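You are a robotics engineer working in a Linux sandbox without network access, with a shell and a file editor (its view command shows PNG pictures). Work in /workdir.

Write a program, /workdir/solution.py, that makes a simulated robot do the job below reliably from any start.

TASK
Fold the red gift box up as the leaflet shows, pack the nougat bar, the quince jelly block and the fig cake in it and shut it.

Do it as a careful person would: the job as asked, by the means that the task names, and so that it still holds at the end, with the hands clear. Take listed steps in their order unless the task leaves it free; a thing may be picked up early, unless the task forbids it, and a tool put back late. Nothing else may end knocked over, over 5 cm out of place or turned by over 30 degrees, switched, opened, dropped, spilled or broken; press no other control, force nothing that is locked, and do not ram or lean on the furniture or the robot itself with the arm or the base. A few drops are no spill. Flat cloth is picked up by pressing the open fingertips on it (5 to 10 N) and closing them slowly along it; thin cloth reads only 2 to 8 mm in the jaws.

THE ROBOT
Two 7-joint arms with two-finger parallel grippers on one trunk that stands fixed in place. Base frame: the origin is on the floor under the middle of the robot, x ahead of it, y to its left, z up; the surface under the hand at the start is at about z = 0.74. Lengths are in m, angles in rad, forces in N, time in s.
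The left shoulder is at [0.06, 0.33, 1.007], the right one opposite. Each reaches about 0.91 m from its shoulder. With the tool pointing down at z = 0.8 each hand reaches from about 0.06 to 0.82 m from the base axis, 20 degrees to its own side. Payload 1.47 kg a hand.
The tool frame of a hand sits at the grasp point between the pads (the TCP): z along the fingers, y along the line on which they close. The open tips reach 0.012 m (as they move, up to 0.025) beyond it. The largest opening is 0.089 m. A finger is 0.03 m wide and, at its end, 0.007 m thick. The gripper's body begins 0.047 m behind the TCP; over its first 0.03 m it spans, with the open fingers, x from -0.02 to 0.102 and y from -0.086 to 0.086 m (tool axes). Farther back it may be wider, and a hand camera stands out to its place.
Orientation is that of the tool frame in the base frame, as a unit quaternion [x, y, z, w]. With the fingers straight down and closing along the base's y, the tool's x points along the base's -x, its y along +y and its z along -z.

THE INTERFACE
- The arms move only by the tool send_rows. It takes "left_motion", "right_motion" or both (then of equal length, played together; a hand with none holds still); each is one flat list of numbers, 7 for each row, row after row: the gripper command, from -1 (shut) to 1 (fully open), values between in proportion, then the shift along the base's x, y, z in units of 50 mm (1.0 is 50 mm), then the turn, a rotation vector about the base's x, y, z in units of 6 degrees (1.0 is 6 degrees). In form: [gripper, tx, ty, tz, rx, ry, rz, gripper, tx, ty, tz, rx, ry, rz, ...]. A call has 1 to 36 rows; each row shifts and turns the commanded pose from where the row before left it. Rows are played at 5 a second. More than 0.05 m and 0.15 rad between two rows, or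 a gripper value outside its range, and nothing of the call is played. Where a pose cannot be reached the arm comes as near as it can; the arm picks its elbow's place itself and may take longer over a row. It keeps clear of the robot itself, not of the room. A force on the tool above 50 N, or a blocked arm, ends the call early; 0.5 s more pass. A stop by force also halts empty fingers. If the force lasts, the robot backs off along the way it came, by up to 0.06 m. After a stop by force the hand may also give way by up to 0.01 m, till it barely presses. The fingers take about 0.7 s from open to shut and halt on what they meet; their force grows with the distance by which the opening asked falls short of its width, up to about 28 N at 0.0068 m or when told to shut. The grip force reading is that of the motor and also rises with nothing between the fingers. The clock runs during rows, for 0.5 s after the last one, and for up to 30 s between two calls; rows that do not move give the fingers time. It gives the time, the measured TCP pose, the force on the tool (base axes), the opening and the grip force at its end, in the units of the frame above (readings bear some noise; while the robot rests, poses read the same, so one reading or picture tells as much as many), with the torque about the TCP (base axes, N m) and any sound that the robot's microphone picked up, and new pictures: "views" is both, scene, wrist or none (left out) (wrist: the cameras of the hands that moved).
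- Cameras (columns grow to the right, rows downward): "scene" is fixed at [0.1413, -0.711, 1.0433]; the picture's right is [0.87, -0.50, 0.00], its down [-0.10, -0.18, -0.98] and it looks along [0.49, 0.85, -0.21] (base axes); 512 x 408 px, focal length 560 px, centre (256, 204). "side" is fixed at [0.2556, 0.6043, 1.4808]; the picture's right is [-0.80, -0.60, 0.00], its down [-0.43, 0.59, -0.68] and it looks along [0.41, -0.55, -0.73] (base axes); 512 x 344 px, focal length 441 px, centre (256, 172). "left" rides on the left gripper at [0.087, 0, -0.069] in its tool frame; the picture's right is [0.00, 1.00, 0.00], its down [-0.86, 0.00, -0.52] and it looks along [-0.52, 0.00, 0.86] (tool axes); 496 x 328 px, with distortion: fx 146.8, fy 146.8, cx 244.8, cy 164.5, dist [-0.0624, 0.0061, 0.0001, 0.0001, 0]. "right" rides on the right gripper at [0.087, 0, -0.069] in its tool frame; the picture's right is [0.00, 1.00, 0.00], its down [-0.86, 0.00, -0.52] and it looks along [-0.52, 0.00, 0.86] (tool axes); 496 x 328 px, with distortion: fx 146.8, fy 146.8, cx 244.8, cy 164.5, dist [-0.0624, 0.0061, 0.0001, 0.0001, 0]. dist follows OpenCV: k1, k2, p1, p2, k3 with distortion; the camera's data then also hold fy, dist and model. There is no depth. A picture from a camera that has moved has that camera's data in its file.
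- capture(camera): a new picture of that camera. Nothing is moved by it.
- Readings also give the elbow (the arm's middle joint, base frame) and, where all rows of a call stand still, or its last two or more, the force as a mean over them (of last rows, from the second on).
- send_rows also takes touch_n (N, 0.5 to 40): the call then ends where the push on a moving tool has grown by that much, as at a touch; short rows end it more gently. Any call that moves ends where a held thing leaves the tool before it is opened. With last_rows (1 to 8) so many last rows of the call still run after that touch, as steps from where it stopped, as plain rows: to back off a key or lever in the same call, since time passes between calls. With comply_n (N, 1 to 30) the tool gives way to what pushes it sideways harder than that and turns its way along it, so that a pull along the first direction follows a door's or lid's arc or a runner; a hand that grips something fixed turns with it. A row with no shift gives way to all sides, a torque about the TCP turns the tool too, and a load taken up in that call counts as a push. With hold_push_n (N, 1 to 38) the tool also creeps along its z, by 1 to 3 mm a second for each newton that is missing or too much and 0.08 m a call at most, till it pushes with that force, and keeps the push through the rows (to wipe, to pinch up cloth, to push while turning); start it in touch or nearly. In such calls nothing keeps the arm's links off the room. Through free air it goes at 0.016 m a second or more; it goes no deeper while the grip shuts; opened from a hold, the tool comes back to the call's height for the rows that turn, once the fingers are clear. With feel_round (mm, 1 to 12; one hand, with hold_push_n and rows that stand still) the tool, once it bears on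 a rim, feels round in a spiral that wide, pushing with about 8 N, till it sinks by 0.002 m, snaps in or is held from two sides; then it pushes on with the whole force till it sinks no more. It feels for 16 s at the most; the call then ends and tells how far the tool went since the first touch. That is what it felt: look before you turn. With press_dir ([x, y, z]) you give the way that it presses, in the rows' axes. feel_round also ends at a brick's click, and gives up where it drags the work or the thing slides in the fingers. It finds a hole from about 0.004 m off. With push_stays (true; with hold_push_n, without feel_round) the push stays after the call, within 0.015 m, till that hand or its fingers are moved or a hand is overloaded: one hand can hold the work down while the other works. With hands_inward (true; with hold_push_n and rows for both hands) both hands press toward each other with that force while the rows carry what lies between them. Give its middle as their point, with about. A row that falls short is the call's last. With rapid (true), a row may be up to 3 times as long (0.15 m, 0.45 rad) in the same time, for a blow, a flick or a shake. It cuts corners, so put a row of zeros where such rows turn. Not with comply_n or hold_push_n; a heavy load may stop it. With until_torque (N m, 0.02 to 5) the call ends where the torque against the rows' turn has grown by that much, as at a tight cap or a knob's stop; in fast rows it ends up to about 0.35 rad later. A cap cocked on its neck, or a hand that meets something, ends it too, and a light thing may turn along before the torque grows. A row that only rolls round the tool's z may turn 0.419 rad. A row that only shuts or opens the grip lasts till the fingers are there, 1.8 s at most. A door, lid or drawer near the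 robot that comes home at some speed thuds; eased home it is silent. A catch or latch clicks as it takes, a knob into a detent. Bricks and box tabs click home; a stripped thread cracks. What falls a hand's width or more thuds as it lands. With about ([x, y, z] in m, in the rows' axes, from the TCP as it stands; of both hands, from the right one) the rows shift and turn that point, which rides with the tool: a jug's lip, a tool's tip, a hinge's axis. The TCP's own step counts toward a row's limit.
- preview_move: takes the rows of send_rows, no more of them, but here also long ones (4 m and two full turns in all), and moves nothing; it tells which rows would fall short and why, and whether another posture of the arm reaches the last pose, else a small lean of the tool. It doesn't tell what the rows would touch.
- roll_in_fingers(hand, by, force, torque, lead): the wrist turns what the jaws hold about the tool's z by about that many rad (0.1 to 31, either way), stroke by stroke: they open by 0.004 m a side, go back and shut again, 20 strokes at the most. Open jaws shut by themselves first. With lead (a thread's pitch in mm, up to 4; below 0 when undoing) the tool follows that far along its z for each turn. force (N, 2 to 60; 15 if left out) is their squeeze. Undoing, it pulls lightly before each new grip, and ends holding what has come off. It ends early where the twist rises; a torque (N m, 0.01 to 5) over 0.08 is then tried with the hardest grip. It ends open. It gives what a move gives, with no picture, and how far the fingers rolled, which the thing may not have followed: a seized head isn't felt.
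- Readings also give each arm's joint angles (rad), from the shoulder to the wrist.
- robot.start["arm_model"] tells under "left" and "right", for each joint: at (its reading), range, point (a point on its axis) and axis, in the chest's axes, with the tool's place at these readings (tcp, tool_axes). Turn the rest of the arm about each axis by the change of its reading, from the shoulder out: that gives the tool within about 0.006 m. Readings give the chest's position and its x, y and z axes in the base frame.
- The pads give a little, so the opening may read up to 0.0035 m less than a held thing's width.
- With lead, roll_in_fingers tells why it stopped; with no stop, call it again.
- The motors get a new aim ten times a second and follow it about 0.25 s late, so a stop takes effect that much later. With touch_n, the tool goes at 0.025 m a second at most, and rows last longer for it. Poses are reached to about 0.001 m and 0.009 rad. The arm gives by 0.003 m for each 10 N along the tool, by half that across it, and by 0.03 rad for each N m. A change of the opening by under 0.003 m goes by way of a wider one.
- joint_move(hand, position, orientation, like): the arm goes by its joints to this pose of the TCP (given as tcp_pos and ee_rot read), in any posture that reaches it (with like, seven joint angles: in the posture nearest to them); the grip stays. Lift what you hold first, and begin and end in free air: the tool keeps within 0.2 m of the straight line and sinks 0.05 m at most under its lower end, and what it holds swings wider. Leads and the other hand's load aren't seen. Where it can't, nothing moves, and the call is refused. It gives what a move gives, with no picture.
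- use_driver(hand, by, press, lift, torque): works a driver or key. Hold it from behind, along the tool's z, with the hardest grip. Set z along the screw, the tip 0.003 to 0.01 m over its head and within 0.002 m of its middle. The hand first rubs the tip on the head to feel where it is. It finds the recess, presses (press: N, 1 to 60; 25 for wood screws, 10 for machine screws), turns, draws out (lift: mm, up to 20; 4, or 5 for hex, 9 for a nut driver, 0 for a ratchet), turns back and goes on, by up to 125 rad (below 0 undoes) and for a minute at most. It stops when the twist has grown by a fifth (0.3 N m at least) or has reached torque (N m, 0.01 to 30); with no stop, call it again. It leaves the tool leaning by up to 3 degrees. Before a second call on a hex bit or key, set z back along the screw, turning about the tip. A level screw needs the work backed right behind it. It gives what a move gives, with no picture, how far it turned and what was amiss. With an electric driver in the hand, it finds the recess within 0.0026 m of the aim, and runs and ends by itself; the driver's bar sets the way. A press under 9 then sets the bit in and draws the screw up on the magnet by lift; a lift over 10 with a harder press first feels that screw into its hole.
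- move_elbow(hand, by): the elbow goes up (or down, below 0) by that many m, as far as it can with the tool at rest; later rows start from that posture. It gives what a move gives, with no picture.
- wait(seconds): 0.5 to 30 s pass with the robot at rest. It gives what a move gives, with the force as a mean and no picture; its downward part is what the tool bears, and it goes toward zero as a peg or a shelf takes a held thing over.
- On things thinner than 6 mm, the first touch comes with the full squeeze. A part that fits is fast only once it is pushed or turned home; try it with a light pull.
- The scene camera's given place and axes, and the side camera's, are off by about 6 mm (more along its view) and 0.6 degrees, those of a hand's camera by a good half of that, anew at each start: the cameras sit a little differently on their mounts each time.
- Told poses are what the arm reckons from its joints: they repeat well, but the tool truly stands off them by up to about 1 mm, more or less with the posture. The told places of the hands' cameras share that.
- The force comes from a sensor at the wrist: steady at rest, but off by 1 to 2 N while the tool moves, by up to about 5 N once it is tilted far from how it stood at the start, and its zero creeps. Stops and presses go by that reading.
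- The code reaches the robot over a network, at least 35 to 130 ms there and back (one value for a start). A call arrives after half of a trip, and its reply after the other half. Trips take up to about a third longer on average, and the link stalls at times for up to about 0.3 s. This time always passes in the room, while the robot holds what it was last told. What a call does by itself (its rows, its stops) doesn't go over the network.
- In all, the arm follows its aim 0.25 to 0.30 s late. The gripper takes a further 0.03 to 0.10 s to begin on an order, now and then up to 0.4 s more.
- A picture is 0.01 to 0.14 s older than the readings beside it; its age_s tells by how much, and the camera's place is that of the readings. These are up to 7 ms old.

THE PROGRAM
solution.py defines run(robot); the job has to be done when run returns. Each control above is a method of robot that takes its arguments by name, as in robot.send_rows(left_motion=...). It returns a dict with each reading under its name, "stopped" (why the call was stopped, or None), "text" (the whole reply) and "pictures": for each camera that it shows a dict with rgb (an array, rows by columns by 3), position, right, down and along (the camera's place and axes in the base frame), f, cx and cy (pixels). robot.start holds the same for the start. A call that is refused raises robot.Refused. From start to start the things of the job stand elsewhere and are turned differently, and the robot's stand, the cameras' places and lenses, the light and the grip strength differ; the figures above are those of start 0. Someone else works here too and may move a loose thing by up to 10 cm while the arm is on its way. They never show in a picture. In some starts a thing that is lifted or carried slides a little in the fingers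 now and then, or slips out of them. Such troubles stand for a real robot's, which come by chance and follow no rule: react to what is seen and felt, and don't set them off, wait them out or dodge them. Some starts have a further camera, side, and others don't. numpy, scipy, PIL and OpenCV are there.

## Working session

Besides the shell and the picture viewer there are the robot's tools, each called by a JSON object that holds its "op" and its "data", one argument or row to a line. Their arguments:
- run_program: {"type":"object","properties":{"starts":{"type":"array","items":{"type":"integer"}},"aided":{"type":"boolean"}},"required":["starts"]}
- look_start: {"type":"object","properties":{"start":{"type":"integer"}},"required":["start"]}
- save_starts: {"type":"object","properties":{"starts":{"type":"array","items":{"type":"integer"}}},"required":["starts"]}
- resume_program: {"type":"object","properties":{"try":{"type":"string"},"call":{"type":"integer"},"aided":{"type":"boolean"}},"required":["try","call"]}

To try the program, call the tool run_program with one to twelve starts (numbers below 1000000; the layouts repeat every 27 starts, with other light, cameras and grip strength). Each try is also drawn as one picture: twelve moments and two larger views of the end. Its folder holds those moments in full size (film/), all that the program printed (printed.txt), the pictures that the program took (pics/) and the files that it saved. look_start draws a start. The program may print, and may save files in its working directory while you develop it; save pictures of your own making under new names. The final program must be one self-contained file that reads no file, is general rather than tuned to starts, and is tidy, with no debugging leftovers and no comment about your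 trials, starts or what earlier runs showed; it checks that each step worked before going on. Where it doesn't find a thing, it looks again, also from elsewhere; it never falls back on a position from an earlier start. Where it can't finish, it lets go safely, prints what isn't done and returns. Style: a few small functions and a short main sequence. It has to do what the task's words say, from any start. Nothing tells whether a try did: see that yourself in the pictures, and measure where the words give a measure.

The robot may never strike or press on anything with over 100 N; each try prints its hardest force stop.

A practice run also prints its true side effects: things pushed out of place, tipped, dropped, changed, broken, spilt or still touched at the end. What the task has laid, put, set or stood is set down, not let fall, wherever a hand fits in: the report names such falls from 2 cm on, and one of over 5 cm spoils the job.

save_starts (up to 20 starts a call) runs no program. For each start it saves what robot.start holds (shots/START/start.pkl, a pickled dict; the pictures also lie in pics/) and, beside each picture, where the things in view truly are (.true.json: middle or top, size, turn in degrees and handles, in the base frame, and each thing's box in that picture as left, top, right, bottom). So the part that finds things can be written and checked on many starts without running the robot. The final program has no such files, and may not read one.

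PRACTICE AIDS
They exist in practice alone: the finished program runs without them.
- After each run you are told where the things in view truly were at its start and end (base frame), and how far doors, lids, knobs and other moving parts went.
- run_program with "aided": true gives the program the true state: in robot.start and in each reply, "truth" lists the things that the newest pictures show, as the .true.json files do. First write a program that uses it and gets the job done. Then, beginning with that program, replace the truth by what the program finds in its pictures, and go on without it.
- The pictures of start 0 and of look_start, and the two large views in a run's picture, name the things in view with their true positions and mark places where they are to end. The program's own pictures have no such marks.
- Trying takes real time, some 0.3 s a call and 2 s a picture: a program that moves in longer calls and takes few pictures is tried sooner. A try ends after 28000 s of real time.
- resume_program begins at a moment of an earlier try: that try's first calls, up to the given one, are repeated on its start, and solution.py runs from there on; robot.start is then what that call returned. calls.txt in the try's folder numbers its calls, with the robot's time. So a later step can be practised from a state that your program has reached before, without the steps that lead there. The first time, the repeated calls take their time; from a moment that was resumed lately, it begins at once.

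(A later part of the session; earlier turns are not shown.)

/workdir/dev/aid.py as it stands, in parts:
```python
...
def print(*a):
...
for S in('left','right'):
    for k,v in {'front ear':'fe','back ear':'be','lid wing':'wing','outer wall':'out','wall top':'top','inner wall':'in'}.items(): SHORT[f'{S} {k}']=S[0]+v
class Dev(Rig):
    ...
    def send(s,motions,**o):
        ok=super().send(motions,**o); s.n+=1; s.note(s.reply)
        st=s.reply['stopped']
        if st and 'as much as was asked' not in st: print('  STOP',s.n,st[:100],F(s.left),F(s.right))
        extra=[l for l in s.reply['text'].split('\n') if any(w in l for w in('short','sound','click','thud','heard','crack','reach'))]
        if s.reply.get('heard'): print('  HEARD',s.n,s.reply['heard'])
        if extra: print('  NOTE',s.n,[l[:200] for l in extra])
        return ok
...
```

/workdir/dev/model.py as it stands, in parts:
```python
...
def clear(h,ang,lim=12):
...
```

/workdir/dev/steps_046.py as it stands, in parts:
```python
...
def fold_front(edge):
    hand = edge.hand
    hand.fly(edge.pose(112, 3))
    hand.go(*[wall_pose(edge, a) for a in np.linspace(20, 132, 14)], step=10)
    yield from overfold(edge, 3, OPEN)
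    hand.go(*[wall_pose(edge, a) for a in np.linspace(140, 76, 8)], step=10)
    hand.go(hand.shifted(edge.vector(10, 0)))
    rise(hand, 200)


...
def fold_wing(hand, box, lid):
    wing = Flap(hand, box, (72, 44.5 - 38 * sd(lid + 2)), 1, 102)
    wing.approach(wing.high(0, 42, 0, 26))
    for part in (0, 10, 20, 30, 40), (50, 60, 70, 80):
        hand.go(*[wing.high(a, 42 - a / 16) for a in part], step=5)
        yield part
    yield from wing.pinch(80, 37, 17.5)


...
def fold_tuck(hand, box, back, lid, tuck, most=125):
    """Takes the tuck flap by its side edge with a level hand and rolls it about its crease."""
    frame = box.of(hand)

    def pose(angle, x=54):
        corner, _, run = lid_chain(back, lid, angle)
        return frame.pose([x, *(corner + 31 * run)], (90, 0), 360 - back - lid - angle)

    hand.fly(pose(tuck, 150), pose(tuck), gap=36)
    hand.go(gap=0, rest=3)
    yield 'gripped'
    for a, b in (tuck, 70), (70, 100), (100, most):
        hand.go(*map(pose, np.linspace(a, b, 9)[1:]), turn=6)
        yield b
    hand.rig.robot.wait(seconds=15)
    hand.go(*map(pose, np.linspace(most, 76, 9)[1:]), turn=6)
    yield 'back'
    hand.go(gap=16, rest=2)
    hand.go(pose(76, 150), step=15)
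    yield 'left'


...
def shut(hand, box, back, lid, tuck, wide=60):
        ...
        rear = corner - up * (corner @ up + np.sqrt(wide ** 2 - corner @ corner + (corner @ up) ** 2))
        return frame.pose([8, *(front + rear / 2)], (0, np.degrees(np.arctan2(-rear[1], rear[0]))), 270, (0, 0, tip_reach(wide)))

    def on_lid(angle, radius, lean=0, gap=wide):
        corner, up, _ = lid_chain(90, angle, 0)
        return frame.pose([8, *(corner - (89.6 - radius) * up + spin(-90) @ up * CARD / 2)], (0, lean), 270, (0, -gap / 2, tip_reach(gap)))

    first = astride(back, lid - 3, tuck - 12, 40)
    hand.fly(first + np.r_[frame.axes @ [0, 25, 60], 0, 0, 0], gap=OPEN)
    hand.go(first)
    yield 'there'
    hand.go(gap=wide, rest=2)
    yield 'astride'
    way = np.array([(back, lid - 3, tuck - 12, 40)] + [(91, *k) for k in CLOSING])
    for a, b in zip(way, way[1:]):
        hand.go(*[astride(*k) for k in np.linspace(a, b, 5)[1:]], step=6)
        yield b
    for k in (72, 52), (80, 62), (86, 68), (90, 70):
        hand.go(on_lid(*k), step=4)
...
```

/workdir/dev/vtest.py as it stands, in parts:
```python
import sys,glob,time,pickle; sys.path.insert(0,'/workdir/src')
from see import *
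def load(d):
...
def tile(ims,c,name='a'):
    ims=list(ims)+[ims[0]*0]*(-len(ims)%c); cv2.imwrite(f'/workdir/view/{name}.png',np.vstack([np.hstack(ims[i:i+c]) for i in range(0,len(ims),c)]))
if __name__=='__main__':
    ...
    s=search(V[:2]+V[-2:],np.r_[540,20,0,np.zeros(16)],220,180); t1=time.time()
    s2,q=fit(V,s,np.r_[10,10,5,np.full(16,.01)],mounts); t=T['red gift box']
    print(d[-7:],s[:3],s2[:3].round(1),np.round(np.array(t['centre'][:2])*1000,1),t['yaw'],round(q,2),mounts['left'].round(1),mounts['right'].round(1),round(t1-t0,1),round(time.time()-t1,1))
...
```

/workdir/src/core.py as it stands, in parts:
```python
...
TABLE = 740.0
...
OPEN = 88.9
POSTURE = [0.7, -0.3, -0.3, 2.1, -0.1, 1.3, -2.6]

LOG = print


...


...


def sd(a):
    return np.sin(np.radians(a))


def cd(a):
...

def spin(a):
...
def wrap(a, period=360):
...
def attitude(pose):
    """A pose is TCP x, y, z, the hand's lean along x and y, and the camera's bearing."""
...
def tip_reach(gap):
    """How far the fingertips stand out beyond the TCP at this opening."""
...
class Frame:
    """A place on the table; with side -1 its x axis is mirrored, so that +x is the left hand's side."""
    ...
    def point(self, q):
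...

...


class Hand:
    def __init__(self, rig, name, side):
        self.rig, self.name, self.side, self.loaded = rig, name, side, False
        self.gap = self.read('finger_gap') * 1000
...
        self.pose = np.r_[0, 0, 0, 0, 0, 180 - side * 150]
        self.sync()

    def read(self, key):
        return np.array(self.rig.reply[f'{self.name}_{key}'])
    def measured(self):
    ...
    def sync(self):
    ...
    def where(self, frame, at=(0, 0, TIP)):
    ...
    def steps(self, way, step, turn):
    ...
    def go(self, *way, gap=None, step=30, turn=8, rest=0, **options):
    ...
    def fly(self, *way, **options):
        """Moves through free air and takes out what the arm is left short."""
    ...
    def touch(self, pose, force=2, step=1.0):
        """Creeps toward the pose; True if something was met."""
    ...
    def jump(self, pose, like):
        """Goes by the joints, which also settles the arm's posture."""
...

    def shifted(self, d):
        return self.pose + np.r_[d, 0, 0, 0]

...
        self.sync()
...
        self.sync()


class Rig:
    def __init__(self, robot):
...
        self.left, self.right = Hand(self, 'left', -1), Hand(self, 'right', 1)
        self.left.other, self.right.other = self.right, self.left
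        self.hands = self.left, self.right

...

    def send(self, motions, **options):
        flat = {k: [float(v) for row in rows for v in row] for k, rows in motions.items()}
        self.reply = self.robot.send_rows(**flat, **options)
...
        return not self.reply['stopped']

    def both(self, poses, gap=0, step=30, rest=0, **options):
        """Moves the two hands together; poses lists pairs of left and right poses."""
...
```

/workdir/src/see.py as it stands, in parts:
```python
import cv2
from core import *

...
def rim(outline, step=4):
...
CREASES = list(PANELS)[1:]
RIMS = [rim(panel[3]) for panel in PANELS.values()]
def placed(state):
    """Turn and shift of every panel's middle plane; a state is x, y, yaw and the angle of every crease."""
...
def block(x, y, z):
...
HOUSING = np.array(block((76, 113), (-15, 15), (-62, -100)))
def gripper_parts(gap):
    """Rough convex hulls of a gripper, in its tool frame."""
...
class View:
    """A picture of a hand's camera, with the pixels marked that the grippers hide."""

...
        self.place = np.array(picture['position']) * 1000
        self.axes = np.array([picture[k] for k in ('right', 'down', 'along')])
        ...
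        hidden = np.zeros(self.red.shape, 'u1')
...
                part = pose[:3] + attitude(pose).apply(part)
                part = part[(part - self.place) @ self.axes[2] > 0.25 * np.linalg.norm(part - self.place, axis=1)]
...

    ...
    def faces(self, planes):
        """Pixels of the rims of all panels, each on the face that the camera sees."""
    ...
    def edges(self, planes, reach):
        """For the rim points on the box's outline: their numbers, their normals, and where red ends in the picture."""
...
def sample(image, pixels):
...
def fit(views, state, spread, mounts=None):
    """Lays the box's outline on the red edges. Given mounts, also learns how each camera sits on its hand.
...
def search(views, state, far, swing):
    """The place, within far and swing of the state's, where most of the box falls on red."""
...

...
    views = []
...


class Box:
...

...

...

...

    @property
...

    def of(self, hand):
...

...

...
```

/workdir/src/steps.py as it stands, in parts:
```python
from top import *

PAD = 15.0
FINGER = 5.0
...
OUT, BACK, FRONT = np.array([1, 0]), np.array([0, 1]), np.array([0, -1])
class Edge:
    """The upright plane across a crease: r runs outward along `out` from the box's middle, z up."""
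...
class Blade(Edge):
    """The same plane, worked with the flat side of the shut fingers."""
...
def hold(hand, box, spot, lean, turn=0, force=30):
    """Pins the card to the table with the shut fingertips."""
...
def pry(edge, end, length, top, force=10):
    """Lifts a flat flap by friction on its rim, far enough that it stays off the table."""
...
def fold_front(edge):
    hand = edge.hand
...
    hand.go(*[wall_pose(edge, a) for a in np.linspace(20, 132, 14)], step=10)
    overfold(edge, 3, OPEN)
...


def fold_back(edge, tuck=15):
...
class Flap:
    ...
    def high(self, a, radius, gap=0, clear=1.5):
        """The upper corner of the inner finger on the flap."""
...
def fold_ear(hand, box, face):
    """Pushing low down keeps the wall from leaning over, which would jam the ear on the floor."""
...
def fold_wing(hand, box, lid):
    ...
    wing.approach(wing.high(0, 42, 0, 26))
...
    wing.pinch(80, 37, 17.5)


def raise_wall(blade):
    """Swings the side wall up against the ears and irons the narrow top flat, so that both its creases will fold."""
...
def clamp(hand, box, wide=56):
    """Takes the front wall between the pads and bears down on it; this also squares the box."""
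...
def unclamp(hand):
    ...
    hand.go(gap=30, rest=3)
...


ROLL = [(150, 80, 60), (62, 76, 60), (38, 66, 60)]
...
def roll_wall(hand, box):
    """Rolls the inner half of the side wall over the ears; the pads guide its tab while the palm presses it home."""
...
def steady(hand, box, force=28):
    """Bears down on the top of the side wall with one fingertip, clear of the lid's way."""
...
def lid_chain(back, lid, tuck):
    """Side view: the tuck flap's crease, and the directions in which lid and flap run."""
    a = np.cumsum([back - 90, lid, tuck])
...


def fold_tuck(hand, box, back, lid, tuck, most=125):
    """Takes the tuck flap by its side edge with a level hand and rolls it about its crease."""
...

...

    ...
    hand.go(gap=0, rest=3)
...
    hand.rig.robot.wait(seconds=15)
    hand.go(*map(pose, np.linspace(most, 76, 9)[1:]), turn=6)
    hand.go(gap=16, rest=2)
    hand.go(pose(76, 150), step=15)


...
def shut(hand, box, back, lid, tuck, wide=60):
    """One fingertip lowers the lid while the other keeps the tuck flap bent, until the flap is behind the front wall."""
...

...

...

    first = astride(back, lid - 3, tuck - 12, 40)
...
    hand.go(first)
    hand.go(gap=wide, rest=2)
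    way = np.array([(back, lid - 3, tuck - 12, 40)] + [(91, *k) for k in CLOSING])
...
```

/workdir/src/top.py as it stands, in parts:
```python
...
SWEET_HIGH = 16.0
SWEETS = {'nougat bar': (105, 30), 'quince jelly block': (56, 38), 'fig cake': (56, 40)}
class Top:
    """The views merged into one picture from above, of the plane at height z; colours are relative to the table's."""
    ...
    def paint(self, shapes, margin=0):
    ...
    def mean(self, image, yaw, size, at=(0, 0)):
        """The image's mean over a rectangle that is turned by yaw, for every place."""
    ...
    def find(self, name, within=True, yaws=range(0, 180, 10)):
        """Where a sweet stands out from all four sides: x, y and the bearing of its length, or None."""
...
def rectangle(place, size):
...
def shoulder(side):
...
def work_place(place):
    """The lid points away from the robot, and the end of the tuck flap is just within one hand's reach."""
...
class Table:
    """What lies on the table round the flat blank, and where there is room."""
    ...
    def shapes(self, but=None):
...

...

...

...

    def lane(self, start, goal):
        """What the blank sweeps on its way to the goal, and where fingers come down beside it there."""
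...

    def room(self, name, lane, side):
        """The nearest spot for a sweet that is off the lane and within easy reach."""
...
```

```bash
cd /workdir; cp src/steps.py dev/steps_046.py
python - <<'E'
import re
s=open('src/core.py').read()
s=s.replace('''def sd(a):''','''class Unfinished(Exception):
    """A step could not be done."""


def insist(what, step, tries=3):
    """Repeats a step until it reports success."""
    if not any(step() for _ in range(tries)):
        raise Unfinished(what)


def sd(a):''')
s=s.replace('''        self.gap = self.read('finger_gap') * 1000
''','''        self.gap = self.read('finger_gap') * 1000
        self.mount, self.wood = np.zeros(6), np.zeros(3)
''')
s=s.replace('''    def shifted(self, d):
        return self.pose + np.r_[d, 0, 0, 0]
''','''    def shifted(self, d):
        return self.pose + np.r_[d, 0, 0, 0]

    def rise(self, height):
        self.sync()
        self.go(self.shifted([0, 0, max(TABLE + height - self.pose[2], 1)]), step=20)
        self.sync()
''')
s=s.replace('''        self.hands = self.left, self.right
''','''        self.hands = self.left, self.right

    def nearest(self, place):
        return self.left if place[1] > 0 else self.right
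''')
s=s.replace('''        self.reply = self.robot.send_rows(**flat, **options)
''','''        self.reply = self.robot.send_rows(**flat, **options)
        self.clicks += 'click' in str(self.reply.get('heard'))
''').replace("self.robot, self.reply = robot, robot.start","self.robot, self.reply, self.clicks = robot, robot.start, 0")
s=s.replace('''
    def picture(self, camera):
        return self.robot.capture(camera=camera)['pictures'][camera]
''','')
s=s.replace('''class Hand:
''','''ROOM = Frame(0, 0, -90)


class Hand:
''')
open('src/core.py','w').write(s)
s=open('src/see.py').read()
s=s.replace('''    def __init__(self, name, picture, grippers, mount, wood):
        self.name, self.lens, self.mount, self.wood = name, picture, mount, wood
''','''    def __init__(self, hand):
        picture = hand.rig.robot.capture(camera=hand.name)['pictures'][hand.name]
        self.name, self.lens, self.mount, self.wood = hand.name, picture, hand.mount, hand.wood
''').replace('''        for hand, (pose, gap) in grippers.items():
            for part in gripper_parts(gap) + [HOUSING] * (hand != name):
''','''        for each in hand, hand.other:
            pose = each.measured()
            for part in gripper_parts(each.read('finger_gap') * 1000) + [HOUSING] * (each is not hand):
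''')
s+='''

def survey(rig, height=200):
    """Views of the whole table from both hands, each looking four ways."""
    for hand in rig.hands:
        hand.jump(ROOM.of(hand).pose([200, 480, height + 40]), POSTURE)
    views = []
    for (y, x, z), turn in ((150, 520, 15), 0), ((190, 560, -5), 90), ((170, 580, -5), 180), ((130, 560, -15), 270):
        rig.both([[ROOM.of(hand).pose([y, x, height + z], turn=turn) for hand in rig.hands]], rest=1)
        views += map(View, rig.hands)
    return views


class Box:
    """What is known of the box: where it lies and how far each crease is folded."""

    def __init__(self, rig, views):
        self.doubt = np.full(len(CREASES), 0.3)
        self.state = search(views[:2] + views[-2:], np.r_[540, 20, 0, np.zeros(len(CREASES))], 220, 180)
        self.state, share = fit(views, self.state, np.r_[10, 10, 5, self.doubt / 30], {hand.name: hand.mount for hand in rig.hands})
        if share < 0.5:
            raise Unfinished('finding the flat box')

    def __getitem__(self, crease):
        return self.state[3 + CREASES.index(crease)]

    def expect(self, crease, angle, doubt=4):
        self.state[3 + CREASES.index(crease)], self.doubt[CREASES.index(crease)] = angle, doubt

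    @property
    def place(self):
        return self.state[:3].copy()

    def of(self, hand):
        return Frame(*self.place, hand.side)

    def raised(self):
        points = np.vstack([points[::3] @ turn.T + shift for points, (turn, shift) in zip(RIMS, placed(self.state))])
        return points[points[:, 2] > TABLE + 25]

    def measure(self, *hands):
        """Brings the state up to date from where the hands are; returns how far the box has moved."""
        views, spread, before = [View(hand) for hand in hands], np.r_[6, 6, 4, self.doubt], self.place
        state, share = fit(views, self.state, spread)
        if share < 0.6:
            state, share = max((state, share), fit(views, search(views, self.state, 126, 36), spread), key=lambda found: found[1])
        self.state, self.share, self.views = state, share, views
        return np.linalg.norm((self.place - before) * [1, 1, 2])

    def look(self, hand, at=(170, -10, 200), lean=10, turn=270):
        for _ in range(2):
            hand.go(self.of(hand).pose(at, (lean, 0), turn), rest=1)
            if self.measure(hand) < 30:
                break
'''
open('src/see.py','w').write(s)

s=open('src/steps.py').read()
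s=s.replace('from core import *','from top import *')
s=re.sub(r'def rise\(hand, height\):.*?\n\n\n','',s,flags=re.S)
s=re.sub(r'rise\(hand, (\d+)\)',r'hand.rise(\1)',s)
s=s.replace('yield from ','')
s=re.sub(r'\n *yield [^\n]*','',s)
s=s.replace('''    hand.fly(edge.pose(112, 3))
''','''    hand.fly(edge.pose(118, 70), edge.pose(113, 3))
''')
s=s.replace('''    hand.fly(first + np.r_[frame.axes @ [0, 25, 60], 0, 0, 0], gap=OPEN)
    hand.go(first)
''','''    hand.fly(*[first + np.r_[frame.axes @ d, 0, 0, 0] for d in ([130, 0, 50], [50, 5, 25], [0, 5, 12])], gap=OPEN)
    hand.go(first)
''')
s=s.replace('''    for a, b in (tuck, 70), (70, 100), (100, most):
        hand.go(*map(pose, np.linspace(a, b, 9)[1:]), turn=6)
''','''    hand.go(*map(pose, np.linspace(tuck, most, 25)[1:]), turn=6)
''')
s=s.replace('''    for part in (0, 10, 20, 30, 40), (50, 60, 70, 80):
        hand.go(*[wing.high(a, 42 - a / 16) for a in part], step=5)
''','''    hand.go(*[wing.high(a, 42 - a / 16) for a in range(0, 81, 10)], step=5)
''')
s=s.replace("    hand.rig.robot.wait(seconds=15)\n\n","    hand.rig.robot.wait(seconds=15)\n\n") 
s=s.rstrip()+'\n    hand.rise(170)\n'
open('src/steps.py','w').write(s)
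E
cat > src/carry.py <<'E'
from steps import *

BULK = np.array(block((-47, 24), (-30, 30), [-110]) + block((-16, 16), (-85, 85), [-60]) + list(HOUSING))
LIFT = 45


def stretch(hand, pose):
    """How far the wrist is from the shoulder."""
    return np.linalg.norm(pose[:3] + attitude(pose).apply([0, 0, -270]) - [*shoulder(hand.side), 1007])


class Grasp:
    """A way to take a sweet: along its length (0) or width (1), with the hand pitched toward its camera."""

    def __init__(self, hand, box, table, name, jaws, pitch, depth=13):
        self.hand, self.box, self.table, self.name = hand, box, table, name
        self.jaws, self.pitch, self.width = jaws, pitch, SWEETS[name][jaws]
        self.z = max(SWEET_HIGH - depth, 3 + PAD * abs(sd(pitch)))

    def pose(self, place, above=0):
        return Frame(*place).pose([0, 0, self.z + above], (self.pitch, 0), 270, (0, 0, tip_reach(self.width)))

    def strain(self, place):
        """How ill it suits the arm and the surroundings; the place's third figure is the camera's bearing."""
        pose = self.pose(place)
        bulk = (pose[:3] + attitude(pose).apply(BULK))[:, :2]
        tips = rectangle(place, (30, self.width + 34))
        box = np.linalg.norm(bulk[:, None] - self.box.raised()[:, :2], axis=2).min(initial=99)
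        others = np.linalg.norm(tips[:, None] - self.table.rims(self.name), axis=2).min(initial=99)
        turn = (180 - place[2]) * self.hand.side
        return (max(stretch(self.hand, pose) - 670, 0) + 2 * max(-turn, turn - 300, 0) + abs(self.pitch) / 3 + 3 * max(35 - box, 0)
                + 3 * max(15 - others, 0) + 20 * self.table.cluttered(bulk))

    def aim(self, place):
        """The best of the bearings at which the jaws fit a sweet at this place, and its strain."""
        first = (place[2] + 90 * (1 - self.jaws)) % 180
        return min(((self.strain(p), p) for p in (np.r_[place[:2], first + 180 * k] for k in range(-2, 4))), key=lambda pair: pair[0])

    def take(self):
        hand, table = self.hand, self.table
        aim = self.aim(table.sweets[self.name])[1]
        hand.rise(self.box.raised()[:, 2].max(initial=TABLE + 60) - TABLE + 60)
        hand.go(np.r_[self.pose(aim)[:2], hand.pose[2], self.pose(aim)[3:]], gap=self.width + 22)
        for above in 110, 35:
            hand.fly(self.pose(aim, above), rest=1)
            place = table.spot(self.name, [View(hand)])
            if place is None or np.linalg.norm(place[:2] - aim[:2]) > 25:
                return False
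            aim = np.r_[place[:2], aim[2] + wrap(place[2] + 90 * (1 - self.jaws) - aim[2], 180)]
        hand.go(self.pose(aim, 20))
        if hand.touch(self.pose(aim), 3, 3):
            return False
        hand.go(gap=self.width + 3, rest=2)
        hand.go(gap=self.width - 1, rest=3)
        hand.loaded = True
        return hand.go(self.pose(aim, LIFT), step=10)

    def let_go(self, wider=10):
        self.hand.loaded = False
        self.hand.go(gap=self.width + wider, rest=3)

    def shift(self, goal):
        hand, aim = self.hand, self.aim(goal)[1]
        done = self.take() and hand.go(self.pose(aim, LIFT), step=20) and hand.go(self.pose(aim, 1), step=8)
        self.let_go()
        if done:
            self.table.sweets[self.name] = goal
        hand.rise(90)
        return done


def best(grasps, *places):
    return min(((sum(grasp.aim(place)[0] for place in places), grasp) for grasp in grasps), key=lambda pair: pair[0])


def shift(rig, box, table, name, goal):
    place = table.sweets[name]
    grasps = [Grasp(rig.nearest(place), box, table, name, jaws, pitch, 11) for jaws in (1, 0) for pitch in range(-36, 37, 12) if SWEETS[name][jaws] < 60]
    return best(grasps, place, goal)[1].shift(goal)


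def lay_in(grasp, lean, turn, way, wider):
    """Carries the sweet round the side of the box and lowers it along the way, as far as the hand fits."""
    hand, frame = grasp.hand, grasp.box.of(grasp.hand)

    def pose(q):
        return frame.pose(q, lean, turn, (0, 0, tip_reach(grasp.width)))

    side = np.r_[frame.pose([250, hand.where(frame)[1], 0])[:2], hand.pose[2:]]
    round_box = [side] * bool(hand.where(frame)[0] < 240) + [np.r_[pose([250, -30, 0])[:2], hand.pose[2:]], pose([250, -30, grasp.z + LIFT])]
    done = hand.go(*round_box, pose([170, way[0][1], way[0][2]]), *map(pose, way[:-1]), step=20)
    if done:
        hand.touch(pose(way[-1]), 2.5, 2)
        LOG('laid', hand.where(frame, (0, 0, tip_reach(grasp.width))), hand.read('wrist_force'))
    grasp.let_go(wider)
    if done:
        hand.go(*map(pose, way[-2::-1]), pose([170, way[0][1], way[0][2] + 20]), step=15)
    hand.rise(110)
    return done


def pack(rig, box, table, name, x):
    """The bar lies along the front; the two small sweets lie behind it, left and right of the middle."""
    place = table.sweets[name]
    hand, bar = rig.nearest(place - box.place), SWEETS[name][0] > 60
    grasps = [Grasp(hand, box, table, name, 1, pitch, 8) for pitch in (-12, 0, 12, 20)] if bar else [Grasp(hand, box, table, name, 0, 16)]
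    strain, grasp = best(grasps, place)
    LOG('pack', name, hand.name, strain, grasp.pitch)
    if strain > 35:
        shift(rig, box, table, name, np.r_[box.of(hand).point([200, -20, 0])[:2], box.place[2]])
        return False
    if not grasp.take():
        grasp.let_go(22)
        return False
    x *= hand.side
    if bar:
        done = lay_in(grasp, (grasp.pitch, 0), 270, [(0, -45, 90), (0, -22, 75), (0, -19, 40), (0, -19, 24)], 6)
    else:
        done = lay_in(grasp, (-12 * np.sign(x), -16), 0, [(x, -10, 90), (x * 0.8, -5, 60), (x * 0.9, 21, 35), (x, 21, 25), (x, 21, 16)], 7)
    if done:
        table.sweets[name] = np.r_[box.of(hand).point([x, -19 if bar else 21, 0])[:2], box.place[2]]
    return done


def corner_pose(hand, place, corner, clear, z):
    """The shut fingers in an inner corner of the blank's outline; far out, the hand leans toward the robot."""
    c, s = abs(sd(place[2])), abs(cd(place[2]))
    x, y = place[:2] + spin(place[2]) @ (corner * (np.array([122 + PAD * c + FINGER * s, 47 + PAD * s + FINGER * c]) + clear))
    lean = np.clip((np.linalg.norm([x, y] - shoulder(hand.side)) - 650) / 4, 0, 25)
    return ROOM.of(hand).pose([-y * hand.side, x, z + FINGER * sd(lean)], (0, -lean), 270)


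def slide(rig, box, goal):
    """Cages the blank between two opposite inner corners of its outline and slides it toward the goal."""
    start, legs = box.place, []
    for corner in np.array([(1, 1), (1, -1)]):
        slant = wrap(start[2] + corner[1] * 24.5 - 90, 180)
        turn = np.clip(goal[2] - start[2], -72 - slant, 72 - slant)
        legs.append((abs(slant) > 72, abs(goal[2] - start[2] - turn) + abs(slant) / 9, turn, *corner))
    *_, turn, a, b = min(legs)
    corner = np.array([a, b]) * np.sign((spin(start[2]) @ [137 * a, 62 * b])[1])

    def cage(place, clear, z):
        return [corner_pose(hand, place, -hand.side * corner, clear, z) for hand in rig.hands]

    rig.both([cage(start, 8, 150), cage(start, 8, 70)], rest=1)
    if box.measure(*rig.hands) > 20:
        return
    start, end = box.place, np.r_[goal[:2], start[2] + turn]
    rig.both([cage(start, 8, 15)])
    rig.both([cage(start, 8, 0.5), cage(start, 2, 0.5)], step=4)
    middle = np.r_[goal[:2], start[2]]
    way = [*np.linspace(start, middle, 6), *np.linspace(middle, end, int(abs(turn)) // 3 + 2)]
    if rig.both([cage(place, 2, 0.5) for place in way[1:]], step=12):
        box.state[:3] = end
        rig.both([cage(end, 8, 0.5), cage(end, 8, 150)], rest=1)
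    for hand in rig.hands:
        hand.rise(170) if hand.pose[2] < TABLE + 160 else None
    box.measure(*rig.hands)
E
python - <<'E'
s=open('/workdir/src/top.py').read()
s=s.replace("        self.score = best[0]\n","").replace("        self.cost = min(spots)[0]\n","")
s=s.replace('''    def lane(self, start, goal):''','''    def rims(self, but):
        return np.vstack([np.zeros((0, 2))] + [rim(shape)[:, :2] for shape in self.shapes(but)])

    def cluttered(self, points):
        return 1 - sample(self.bare.astype('f4'), ((points - self.top.corner) / self.top.step)[None, :, ::-1]).mean()

    def spot(self, name, views):
        """Finds a sweet again near the place where it was."""
        place = Top(views, self.sweets[name][:2], (170, 170), 2).find(name)
        if place is not None:
            place = self.sweets[name] = Top(views, place[:2], (80, 80), 1).find(name, True, place[2] + np.arange(-16, 17, 2))
        return place

    def lane(self, start, goal):''')
open('/workdir/src/top.py','w').write(s)
s=open('/workdir/src/core.py').read()
s=s.replace("class Unfinished","LOG = print\n\n\nclass Unfinished",1)
open('/workdir/src/core.py','w').write(s)
E
cat > src/main.py <<'E'
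from carry import *


def make_room(rig, box, table):
    """Moves the sweets out of the way and slides the blank to where both hands can work on it."""
    def parked():
        lane = table.lane(box.place, goal)
        for name, place in table.sweets.items():
            if (lane & table.top.paint([rectangle(place, SWEETS[name])])).any():
                shift(rig, box, table, name, table.room(name, lane, rig.nearest(place).side))
                return False
        return True

    def slid():
        insist('clearing a space for the box', parked, 8)
        slide(rig, box, goal)
        return np.linalg.norm((box.place - goal) * [1, 1, 2]) < 9

    goal = work_place(box.place)
    insist('sliding the box into reach', slid, 6)
    box.state[2] = wrap(box.state[2])


def fold_long_walls(rig, box, table):
    hand = rig.nearest(box.place)
    holder = hand.other
    holder.go(box.of(holder).pose([150, -20, 170], (10, 0), 0))
    hold(holder, box, (10, 30), (38, 0))
    box.look(hand, (110, 130, 160), 0)
    pry(Edge(hand, box, BACK, 20), 255, 56, 52)
    hand.rise(120)
    box.expect('tuck', 15, 8)
    box.look(hand, (110, 130, 160), 0)
    pry(Edge(hand, box, FRONT, 32), 108.7, 62, 50, 11)
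    hand.rise(100)
    box.expect('front wall', 18, 8)
    box.look(hand, (110, -20, 160), 0)
    fold_front(Edge(hand, box, FRONT, 35))
    holder.rise(130)
    hold(holder, box, (122, 0), (47, 0))
    box.expect('front wall', 81)
    box.look(hand, (130, 60, 190), 0)
    fold_back(Edge(hand, box, BACK, 10), box['tuck'])
    holder.rise(150)
    box.expect('back wall', 86)
    box.expect('lid', 9)
    box.look(hand, (170, 40, 260))


def clamp_by(hand, box):
    hand.go(box.of(hand).pose([190, -60, 200], (10, 0), 270), box.of(hand).pose([140, -60, 200], (10, 0), 270))
    LOG('clamp', clamp(hand, box))
    box.expect('front wall', 87)
    box.look(hand.other)


def release(hand, box):
    unclamp(hand)
    box.look(hand, (170, -60, 200))


def fold_ears(hand, box):
    hand.go(box.of(hand).pose([200, -30, 200], (20, 0), 90))
    for face, ear in (-1, 'front ear'), (1, 'back ear'):
        fold_ear(hand, box, face)
        box.expect(f'{hand.name} {ear}', 92)
        box.look(hand, (170, 0, 120), 60, 90)
    hand.go(box.of(hand).pose([200, -30, 200], (20, 0), 90))
    box.look(hand)


def fold_side(hand, box):
    pry(Blade(hand, box, OUT, -15), 215, 66, 52)
    box.expect(f'{hand.name} inner wall', 18, 8)
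    hand.rise(100)
    box.look(hand)
    hand.go(Blade(hand, box, OUT, -15).pose(225, 100), Blade(hand, box, OUT, -15).pose(225, 20))
    raise_wall(Blade(hand, box, OUT, -15))
    for crease, angle in ('outer wall', 50), ('wall top', 40), ('inner wall', 20):
        box.expect(f'{hand.name} {crease}', angle, 10)
    box.look(hand, (190, -10, 220))
    roll_wall(hand, box)
    for crease in 'outer wall', 'wall top', 'inner wall':
        box.expect(f'{hand.name} {crease}', 90, 1)
    hand.go(box.of(hand).pose([190, -40, 200], (10, 0), 0))
    box.look(hand)


def fold_sides(rig, box, table):
    hand = rig.nearest(box.place)
    clamp_by(hand.other, box)
    fold_ears(hand, box)
    release(hand.other, box)
    clamp_by(hand, box)
    fold_ears(hand.other, box)
    fold_side(hand.other, box)
    release(hand, box)
    clamp_by(hand.other, box)
    fold_side(hand, box)
    release(hand.other, box)


def pack_sweets(rig, box, table):
    for name, x in zip(SWEETS, (0, 33, -33)):
        insist(f'packing the {name}', lambda: pack(rig, box, table, name, x), 5)
        for hand in rig.hands:
            if hand.pose[2] < TABLE + 180:
                hand.go(box.of(hand).pose([220, -50, 200], (10, 0), (box.place[2] + 270 - hand.pose[5]) * hand.side))
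                box.look(hand)


def steady_by(hand, box):
    hand.go(box.of(hand).pose([200, -60, 200], (10, 0), 0))
    LOG('steady', steady(hand, box))


def fold_lid_flaps(rig, box, table):
    hand = rig.nearest(box.place).other
    steady_by(hand.other, box)
    box.look(hand)
    hand.go(box.of(hand).pose([200, 20, 200], (30, 0), 250))
    fold_tuck(hand, box, box['back wall'], box['lid'], box['tuck'])
    box.expect('tuck', 74, 6)
    hand.go(box.of(hand).pose([200, -10, 200], (50, 0), 150))
    for each in hand, hand.other:
        box.look(each, (190, -10, 170), 55, 90)
        fold_wing(each, box, box['lid'])
        box.expect(f'{each.name} wing', 90)
        box.look(each, (190, -10, 170), 55, 90)
        if each is hand:
            hand.other.rise(150)
            hand.other.go(box.of(hand.other).pose([200, -60, 200], (10, 0), 0))
            steady_by(hand, box)


def close(rig, box, table):
    hand = rig.nearest(box.place)
    box.look(hand, (190, 0, 240))
    shut(hand, box, box['back wall'], box['lid'], box['tuck'])
    hand.other.rise(170)
    box.expect('lid', 91)
    box.expect('tuck', 88, 1)
    box.look(hand)


STAGES = make_room, fold_long_walls, fold_sides, pack_sweets, fold_lid_flaps, close


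def run(robot):
    rig = Rig(robot)
    try:
        views = survey(rig)
        box = Box(rig, views)
        table = Table(views, box.place)
        for stage in STAGES:
            stage(rig, box, table)
    except Unfinished as step:
        print(f'Not done: {step} and all that follows it.')
E
cat > dev/h.py <<'E'
# development harness: logs estimates against the truth, can overrule them, checkpoints stages
import sys; sys.path.insert(0,'/workdir/src')
import builtins, pickle, os, glob, traceback, copy, time
import core, see, top, steps, carry, main
from main import *
_log=open('log.txt','w')
def log(*a):
    builtins.print(f'[{P.n}]',*[np.round(x,1).tolist() if isinstance(x,np.ndarray) else (round(float(x),1) if isinstance(x,(float,np.floating)) else x) for x in a],file=_log,flush=True)
for m in (core,see,top,steps,carry,main): m.LOG=log
SH={c:''.join(w[0] for w in c.split()) if len(c.split())>2 else c.split()[0] if c[:4] not in('left','righ') else c[0]+'wing' for c in CREASES}
T={}; FRESH=set(); SAVED=[]; OPT={'cheat':0,'sweet':0,'save':1}
def note(r):
    for t in r.get('truth') or []:
        n=t['name'].replace('red gift box ','').replace('tuck flap','tuck').replace('lid wing','wing'); T[n]=t; FRESH.add(n)
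class Proxy:
    n=0
    def __getattr__(s,name):
        def call(**kw):
            try: r=getattr(s.robot,name)(**kw)
            except s.Refused as e: s.n+=1; log('REFUSED',name,str(e)[:200]); raise
            s.n+=1; note(r); st=r.get('stopped')
            if st and 'as much as was asked' not in st: log('STOP',st[:110],np.array(r['left_wrist_force']),np.array(r['right_wrist_force']))
            if r.get('heard'): log('HEARD',r['heard'])
            for l in r['text'].split('\n'):
                if 'reach' in l or 'short' in l: log('NOTE',l[:170])
            return r
        return call
P=Proxy()
def true_place(n): t=T[n]; return np.r_[np.array(t['centre'][:2])*1000,t['yaw']]
def true_state(est):
    s=est.copy(); s[:3]=true_place('red gift box'); s[2]=est[2]+wrap(s[2]-est[2])
    for k,c in enumerate(CREASES):
        if c in FRESH and 'now' in T[c]: s[3+k]=T[c]['now']
    return s
def slim(v):
    v=copy.copy(v); v.rgb=v.rgb.astype('u1'); v.lens={k:x for k,x in v.lens.items() if k!='rgb'}; del v.chroma,v.red; return v
def save(kind,*a):
    if OPT['save']:
        with open('views.pkl','ab') as f: pickle.dump((kind,P.n,*a),f)
_measure=Box.measure; shown={}
def measure(box,*hands,**kw):
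    FRESH.clear(); prior=box.state.copy(); t0=time.process_time(); r=_measure(box,*hands,**kw)
    if not T:
        log('look',box.place,round(box.share,2),' '.join(f'{SH[c]}={box[c]:.0f}' for c in CREASES if abs(box[c]-prior[3+CREASES.index(c)])>2)); save('box',[slim(v) for v in box.views],prior,box.doubt.copy(),None); return r
    s=true_state(box.state); o=[]
    for k,c in enumerate(CREASES):
        if abs(s[3+k]-shown.get(c,0))>2.5 or abs(s[3+k]-box[c])>5: o.append(f'{SH[c]}={s[3+k]:.0f}'+(f'({box[c]:.0f})' if abs(s[3+k]-box[c])>2 else '')); shown[c]=s[3+k]
    log(''.join(h.name[0] for h in hands),np.round(s[:3]).astype(int).tolist(),'err',box.place-s[:3],f'{box.share:.2f}',*o,f"tilt {T['red gift box']['tilt']}" if T['red gift box']['tilt']>1 else '')
    save('box',[slim(v) for v in box.views],prior,box.doubt.copy(),s)
    if OPT['cheat']: box.state=s; return np.linalg.norm((s-prior)[:3]*[1,1,2])
    return r
Box.measure=measure
_spot=Table.spot
def spot(table,name,views,*a,**kw):
    prior=table.sweets[name]; p=_spot(table,name,views,*a,**kw); t=true_place(name) if name in T else None
    save('sweet',[slim(v) for v in views],name,prior,t)
    log('spot',name[:3],p if t is None else t,'' if t is None else None if p is None else np.r_[(p-t)[:2],wrap(p[2]-t[2],180)])
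    if OPT['sweet']: p=table.sweets[name]=t
    return p
Table.spot=spot
def traced(mod,name,show=None):
    f=getattr(mod,name)
    def g(*a,**k):
        n=P.n; r=f(*a,**k); log(name,f'from {n}','' if r is None else r,*(show(*a,**k) if show else [])); return r
    if isinstance(mod,type): setattr(mod,name,g)
    else:
        for m in (steps,carry,main):
            if getattr(m,name,None) is f: setattr(m,name,g)
def begin(robot,**opt):
    OPT.update(opt); P.robot=robot; P.start=robot.start; P.Refused=robot.Refused; note(robot.start); return Rig(P)
def checkpoint(rig,box,table):
    b=copy.copy(box); b.views=None
    pickle.dump((b,table,[(h.pose,h.gap,h.mount,h.wood,h.loaded) for h in rig.hands]),open(f'ck{P.n}.pkl','wb'))
def restore(rig,run,n):
    box,table,hs=pickle.load(open(glob.glob(f'/workdir/runs/{run}*/ck{n}.pkl')[0],'rb')); P.n=n
    for h,k in zip(rig.hands,hs): h.pose,h.gap,h.mount,h.wood,h.loaded=k
    return box,table
def play(robot,first=0,last=99,resume=None,**opt):
    rig=begin(robot,**opt)
    try:
        if resume: box,table=restore(rig,*resume)
        else:
            views=survey(rig); box=Box(rig,views); table=Table(views,box.place)
            save('survey',[slim(v) for v in views],{n:true_place(n) for n in [*SWEETS,'red gift box'] if n in T})
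            if T:
                log('survey',true_place('red gift box'),box.place-true_place('red gift box'),*[None if p is None else np.round(np.r_[(p-true_place(n))[:2],wrap(p[2]-true_place(n)[2],180)]) for n,p in table.sweets.items()])
                if OPT['sweet']: table.sweets={n:true_place(n) for n in SWEETS}
        for stage in main.STAGES[first:last]:
            checkpoint(rig,box,table); log('==',stage.__name__,rig.reply['t']); stage(rig,box,table)
        checkpoint(rig,box,table); log('== end',rig.reply['t'])
    except Exception as e: log(traceback.format_exc()[-700:])
E
cat > solution.py <<'E'
import sys; sys.path.insert(0,'/workdir/dev')
from h import *
traced(Grasp,'take',lambda g:(g.hand.name,g.jaws,g.pitch,g.hand.pose[5],g.hand.read('finger_gap')*1000,g.hand.read('grasp_force'),g.hand.read('wrist_force')))
def run(robot): play(robot,0,1,cheat=1,sweet=1)
E
cd src && python -c "import main"
```

```text
(no output)
```

{"op": "run_program", "data": {
  "starts": [9,10],
  "aided": true
}}

```text
start 9: the program ran to its end; ended at 59 s after 40 calls; force stops 0; side effects: none; picture: runs/047_start9/film.png
truly, at the start (base frame, m): red gift box middle [0.486, 0.082, 0.741], turned -84.0 degrees; nougat bar middle [0.393, -0.123, 0.748], turned 56.0 degrees; red gift box inside top [0.49, 0.082, 0.743], turned -84.0 degrees; quince jelly block middle [0.729, -0.168, 0.748], turned -45.0 degrees; fig cake middle [0.667, 0.328, 0.748], turned -143.0 degrees; cross head middle [0.525, 0.445, 0.753], turned 135.0 degrees; red gift box left inner wall middle [0.466, 0.265, 0.741], turned to -0.0 degrees (shut 90.0, open 0.0); red gift box left wall top middle [0.469, 0.231, 0.741], turned to -0.0 degrees (shut 90.0, open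 0.0); red gift box left back ear middle [0.551, 0.19, 0.741], turned to 0.0 degrees (shut 90.0, open 0.0); red gift box left outer wall middle [0.473, 0.196, 0.741], turned to -0.0 degrees (shut 90.0, open 0.0); red gift box left lid wing middle [0.628, 0.193, 0.741], turned to 0.0 degrees (shut 90.0, open 0.0); cross head middle [0.605, 0.51, 0.753], turned 110.0 degrees; bell cover middle [0.695, 0.44, 0.752], turned 90.0 degrees; finial nut middle [0.5, 0.53, 0.756], turned 90.0 degrees; red gift box right front ear middle [0.421, -0.026, 0.741], turned to -0.0 degrees (shut 90.0, open 0.0); red gift box left front ear middle [0.399, 0.173, 0.741], turned to -0.0 degrees (shut 90.0, open 0.0)
truly, at the end (base frame, m): red gift box middle [0.482, 0.082, 0.742], turned -89.0 degrees; nougat bar middle [0.556, -0.184, 0.748], turned 45.0 degrees; red gift box inside top [0.486, 0.082, 0.743], turned -89.0 degrees; quince jelly block middle [0.729, -0.168, 0.748], turned -45.0 degrees; fig cake middle [0.667, 0.328, 0.748], turned -143.0 degrees; red gift box right front ear middle [0.408, -0.02, 0.742], turned to 0.0 degrees (shut 90.0, open 0.0); red gift box left back ear middle [0.556, 0.184, 0.742], turned to 0.1 degrees (shut 90.0, open 0.0); red gift box left wall top middle [0.478, 0.232, 0.742], turned to 0.3 degrees (shut 90.0, open 0.0); red gift box right wall top middle [0.485, -0.068, 0.742], turned to -0.0 degrees (shut 90.0, open 0.0); red gift box left outer wall middle [0.479, 0.197, 0.742], turned to -0.0 degrees (shut 90.0, open 0.0); red gift box right outer wall middle [0.484, -0.033, 0.742], turned to 0.1 degrees (shut 90.0, open 0.0); red gift box left inner wall middle [0.477, 0.266, 0.742], turned to -0.0 degrees (shut 90.0, open 0.0);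 red gift box right inner wall middle [0.486, -0.102, 0.742], turned to -0.0 degrees (shut 90.0, open 0.0); red gift box left lid wing middle [0.633, 0.181, 0.742], turned to 0.0 degrees (shut 90.0, open 0.0); red gift box front wall middle [0.404, 0.08, 0.742], turned to -0.0 degrees (shut 90.0, open 0.0); red gift box left front ear middle [0.403, 0.181, 0.742], turned to 0.0 degrees (shut 90.0, open 0.0)
truly, parts that move: red gift box left inner wall turns from 90 (shut) to 0 (open) degrees: -0 at the start, -0 to -0 on the way, -0 at the end; red gift box left wall top turns from 90 (shut) to 0 (open) degrees: -0 at the start, -0 to 0.3 on the way, 0.3 at the end; red gift box left back ear turns from 90 (shut) to 0 (open) degrees: 0 at the start, 0 to 0.1 on the way, 0.1 at the end; red gift box left outer wall turns from 90 (shut) to 0 (open) degrees: -0 at the start, -0 to -0 on the way, -0 at the end; red gift box left lid wing turns from 90 (shut) to 0 (open) degrees: 0 at the start, 0 to 0 on the way, 0 at the end; red gift box right front ear turns from 90 (shut) to 0 (open) degrees: -0 at the start, -0 to -0 on the way, 0 at the end; red gift box left front ear turns from 90 (shut) to 0 (open) degrees: -0 at the start, -0 to -0 on the way, 0 at the end; red gift box back wall turns from 90 (shut) to 0 (open) degrees: -0 at the start, -0 to -0 on the way, -0 at the end

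start 10: the program ran to its end; ended at 130 s after 87 calls; force stops 1, the hardest at 50 N; side effects: none; picture: runs/047_start10/film.png
truly, at the start (base frame, m): red gift box middle [0.627, 0.058, 0.741], turned 64.0 degrees; nougat bar middle [0.451, -0.227, 0.748], turned -38.0 degrees; red gift box inside top [0.623, 0.06, 0.743], turned 64.0 degrees; quince jelly block middle [0.6, -0.202, 0.748], turned -3.0 degrees; fig cake middle [0.658, 0.319, 0.748], turned -33.0 degrees; long peg middle [0.569, -0.45, 0.798], turned 90.0 degrees; red gift box left inner wall middle [0.546, -0.107, 0.741], turned to -0.0 degrees (shut 90.0, open 0.0); short peg middle [0.521, -0.45, 0.778], turned 90.0 degrees; red gift box left wall top middle [0.561, -0.076, 0.741], turned to -0.0 degrees (shut 90.0, open 0.0); long peg middle [0.569, -0.486, 0.798], turned 90.0 degrees; short peg middle [0.521, -0.486, 0.778], turned 90.0 degrees; red gift box left outer wall middle [0.576, -0.045, 0.741], turned to -0.0 degrees (shut 90.0, open 0.0); red gift box left front ear middle [0.652, -0.065, 0.741], turned to -0.0 degrees (shut 90.0, open 0.0); long peg middle [0.569, -0.522, 0.798], turned 90.0 degrees; short peg middle [0.521, -0.522, 0.778], turned 90.0 degrees; red gift box left back ear middle [0.514, 0.002, 0.741], turned to 0.0 degrees (shut 90.0, open 0.0)
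truly, at the end (base frame, m): red gift box middle [0.48, 0.058, 0.741], turned -88.0 degrees; nougat bar middle [0.501, -0.264, 0.748], turned 0.0 degrees; red gift box inside top [0.484, 0.058, 0.743], turned -88.0 degrees; quince jelly block middle [0.6, -0.202, 0.748], turned -3.0 degrees; fig cake middle [0.658, 0.319, 0.748], turned -33.0 degrees; red gift box left back ear middle [0.553, 0.16, 0.742], turned to 0.1 degrees (shut 90.0, open 0.0); red gift box right front ear middle [0.407, -0.045, 0.742], turned to 0.1 degrees (shut 90.0, open 0.0); red gift box left wall top middle [0.475, 0.208, 0.742], turned to 0.3 degrees (shut 90.0, open 0.0); red gift box right wall top middle [0.486, -0.092, 0.742], turned to 0.2 degrees (shut 90.0, open 0.0); red gift box left outer wall middle [0.477, 0.173, 0.742], turned to 0.0 degrees (shut 90.0, open 0.0); red gift box right outer wall middle [0.484, -0.057, 0.742], turned to 0.0 degrees (shut 90.0, open 0.0); red gift box left inner wall middle [0.474, 0.242, 0.742], turned to -0.1 degrees (shut 90.0, open 0.0); red gift box right inner wall middle [0.487, -0.126, 0.742], turned to 0.0 degrees (shut 90.0, open 0.0); red gift box left lid wing middle [0.631, 0.158, 0.742], turned to 0.0 degrees (shut 90.0, open 0.0); red gift box front wall middle [0.403, 0.055, 0.742], turned to 0.0 degrees (shut 90.0, open 0.0); red gift box back wall middle [0.559, 0.06, 0.742], turned to 0.0 degrees (shut 90.0, open 0.0)
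truly, parts that move: red gift box left inner wall turns from 90 (shut) to 0 (open) degrees: -0 at the start, -1.3 to 0.2 on the way, -0.1 at the end; red gift box left wall top turns from 90 (shut) to 0 (open) degrees: -0 at the start, -1 to 0.4 on the way, 0.3 at the end; red gift box left outer wall turns from 90 (shut) to 0 (open) degrees: -0 at the start, -1.5 to 0.3 on the way, 0 at the end; red gift box left front ear turns from 90 (shut) to 0 (open) degrees: -0 at the start, -0 to 0.1 on the way, 0.1 at the end; red gift box left back ear turns from 90 (shut) to 0 (open) degrees: 0 at the start, 0 to 0.1 on the way, 0.1 at the end; red gift box right lid wing turns from 90 (shut) to 0 (open) degrees: 0 at the start, 0 to 0.1 on the way, 0.1 at the end; red gift box tuck flap turns from 90 (shut) to 0 (open) degrees: -0 at the start, -0 to -0 on the way, 0 at the end; red gift box lid turns from 90 (shut) to 0 (open) degrees: -0 at the start, -0 to -0 on the way, 0 at the end
```

```bash
cd /workdir; for d in runs/047*; do echo $d; cut -c1-220 $d/log.txt; done
```

```text
runs/047_start10
[14] survey [627.0, 58.0, 64.0] [1.0, 0.1, -0.2] [-3.0, -3.0, -2.0] [0.0, 0.0, 3.0] [2.0, 1.0, -7.0]
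[14] == make_room 16.0
[19] spot nou [451.0, -227.0, -38.0] [-3.0, 3.0, 0.0]
[21] spot nou [451.0, -227.0, -38.0] [-20.0, 15.0, 4.0]
[26] take from 14 True right 1 0 -38.0 30.1 1.7 [0.0, 0.4, -0.5]
[33] lr [627, 58, 64] err [1.0, 1.3, -0.2] 0.91 
[40] lr [519, 19, 16] err [0.9, 0.0, -0.6] 0.93 
[43] lr [519, 19, 16] err [1.2, 0.6, -0.5] 0.86 
[49] lr [487, 43, 0] err [1.7, 0.1, 0.2] 0.91 
[52] lr [487, 43, 0] err [1.2, 0.1, 0.2] 0.95 
[59] lr [505, 40, -47] err [1.2, 0.6, 0.0] 0.97 
[62] lr [505, 40, -47] err [0.9, 0.4, 0.1] 0.96 
[65] STOP stopped in row 10 (left hand): the force on the tool passed its limit at 50 N (the readings are from after the [-0.3, 0.1, -0.4] [-1.2, -0.5, 2.3]
[69] lr [484, 54, -49] err [0.7, 0.6, -0.5] 0.97 
[72] lr [484, 54, -49] err [0.6, 0.9, -0.5] 0.96 
[78] lr [486, 48, -81] err [1.0, 0.6, -0.1] 0.96 
[81] lr [486, 48, -81] err [0.9, 1.1, -0.1] 0.91 
[87] lr [480, 58, -88] err [1.7, 0.3, -0.3] 0.96 
[87] == end 130.1
runs/047_start9
[14] survey [486.0, 82.0, -84.0] [0.9, -0.2, 0.1] [-1.0, -5.0, -6.0] [1.0, 0.0, 5.0] [3.0, 2.0, -7.0]
[14] == make_room 14.3
[19] spot nou [393.0, -123.0, 56.0] [-94.0, -139.0, -66.0]
[22] spot nou [393.0, -123.0, 56.0] [-20.0, -44.0, 34.0]
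[27] take from 14 True right 1 0 56.0 30.0 2.8 [-0.3, -0.2, -1.3]
[34] lr [486, 82, -84] err [0.4, 0.4, 0.0] 0.92 
[40] lr [482, 82, -89] err [0.2, 0.4, 0.1] 0.97 
[40] == end 58.5
```

```bash
cd /workdir; cat > dev/v.py <<'E'
import sys,glob,time,pickle; sys.path.insert(0,'/workdir/src')
from main import *
def fat(v):
    v.rgb=v.rgb.astype('f4'); v.chroma=v.rgb@np.float32([1,-2,1]); v.red=cv2.blur(v.chroma,(2,2))/(cv2.blur(v.rgb.sum(2),(2,2))+30); return v
def records(pat,kind):
    for d in sorted(glob.glob(f'/workdir/runs/{pat}*/views.pkl')):
        with open(d,'rb') as f:
            while True:
                try: r=pickle.load(f)
                except EOFError: break
                if r[0]==kind: yield (d.split('/')[-2],r[1],[fat(v) for v in r[2]],*r[3:])
def draw(v,state,sc=1.5):
    im=cv2.resize(v.rgb[...,::-1].astype('u1'),None,fx=sc,fy=sc,interpolation=cv2.INTER_CUBIC)
    m=cv2.resize(v.clear,None,fx=sc,fy=sc,interpolation=0); im[m==0]=im[m==0]//2+np.uint8([100,0,0])
    if state is None: return im
    pl=placed(state)
    for p in v.faces(pl): cv2.circle(im,tuple(np.round((p+.5)*sc-.5).astype(int).tolist()),0,(255,255,0),-1)
    for p in v.edges(pl,3)[2]: cv2.circle(im,tuple(np.round((p+.5)*sc-.5).astype(int).tolist()),1,(0,255,0),-1)
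    return im
def tile(ims,c,name='a'):
    ims=list(ims); ims+=[ims[0]*0]*(-len(ims)%c); cv2.imwrite(f'/workdir/view/{name}.png',np.vstack([np.hstack(ims[i:i+c]) for i in range(0,len(ims),c)]))
E
cd dev; python - <<'E'
from v import *
tile([draw(r[2][0],None,1) for r in records('047','sweet')],2)
E
sed -n 33,40p ../runs/047_start10/calls.txt | cut -c1-200
```

```text
33 48.9 s capture
34 50.3 s send_rows
35 52.4 s send_rows
36 60.2 s send_rows
37 61.6 s send_rows
38 63.6 s send_rows
39 63.7 s capture
40 63.8 s capture
```

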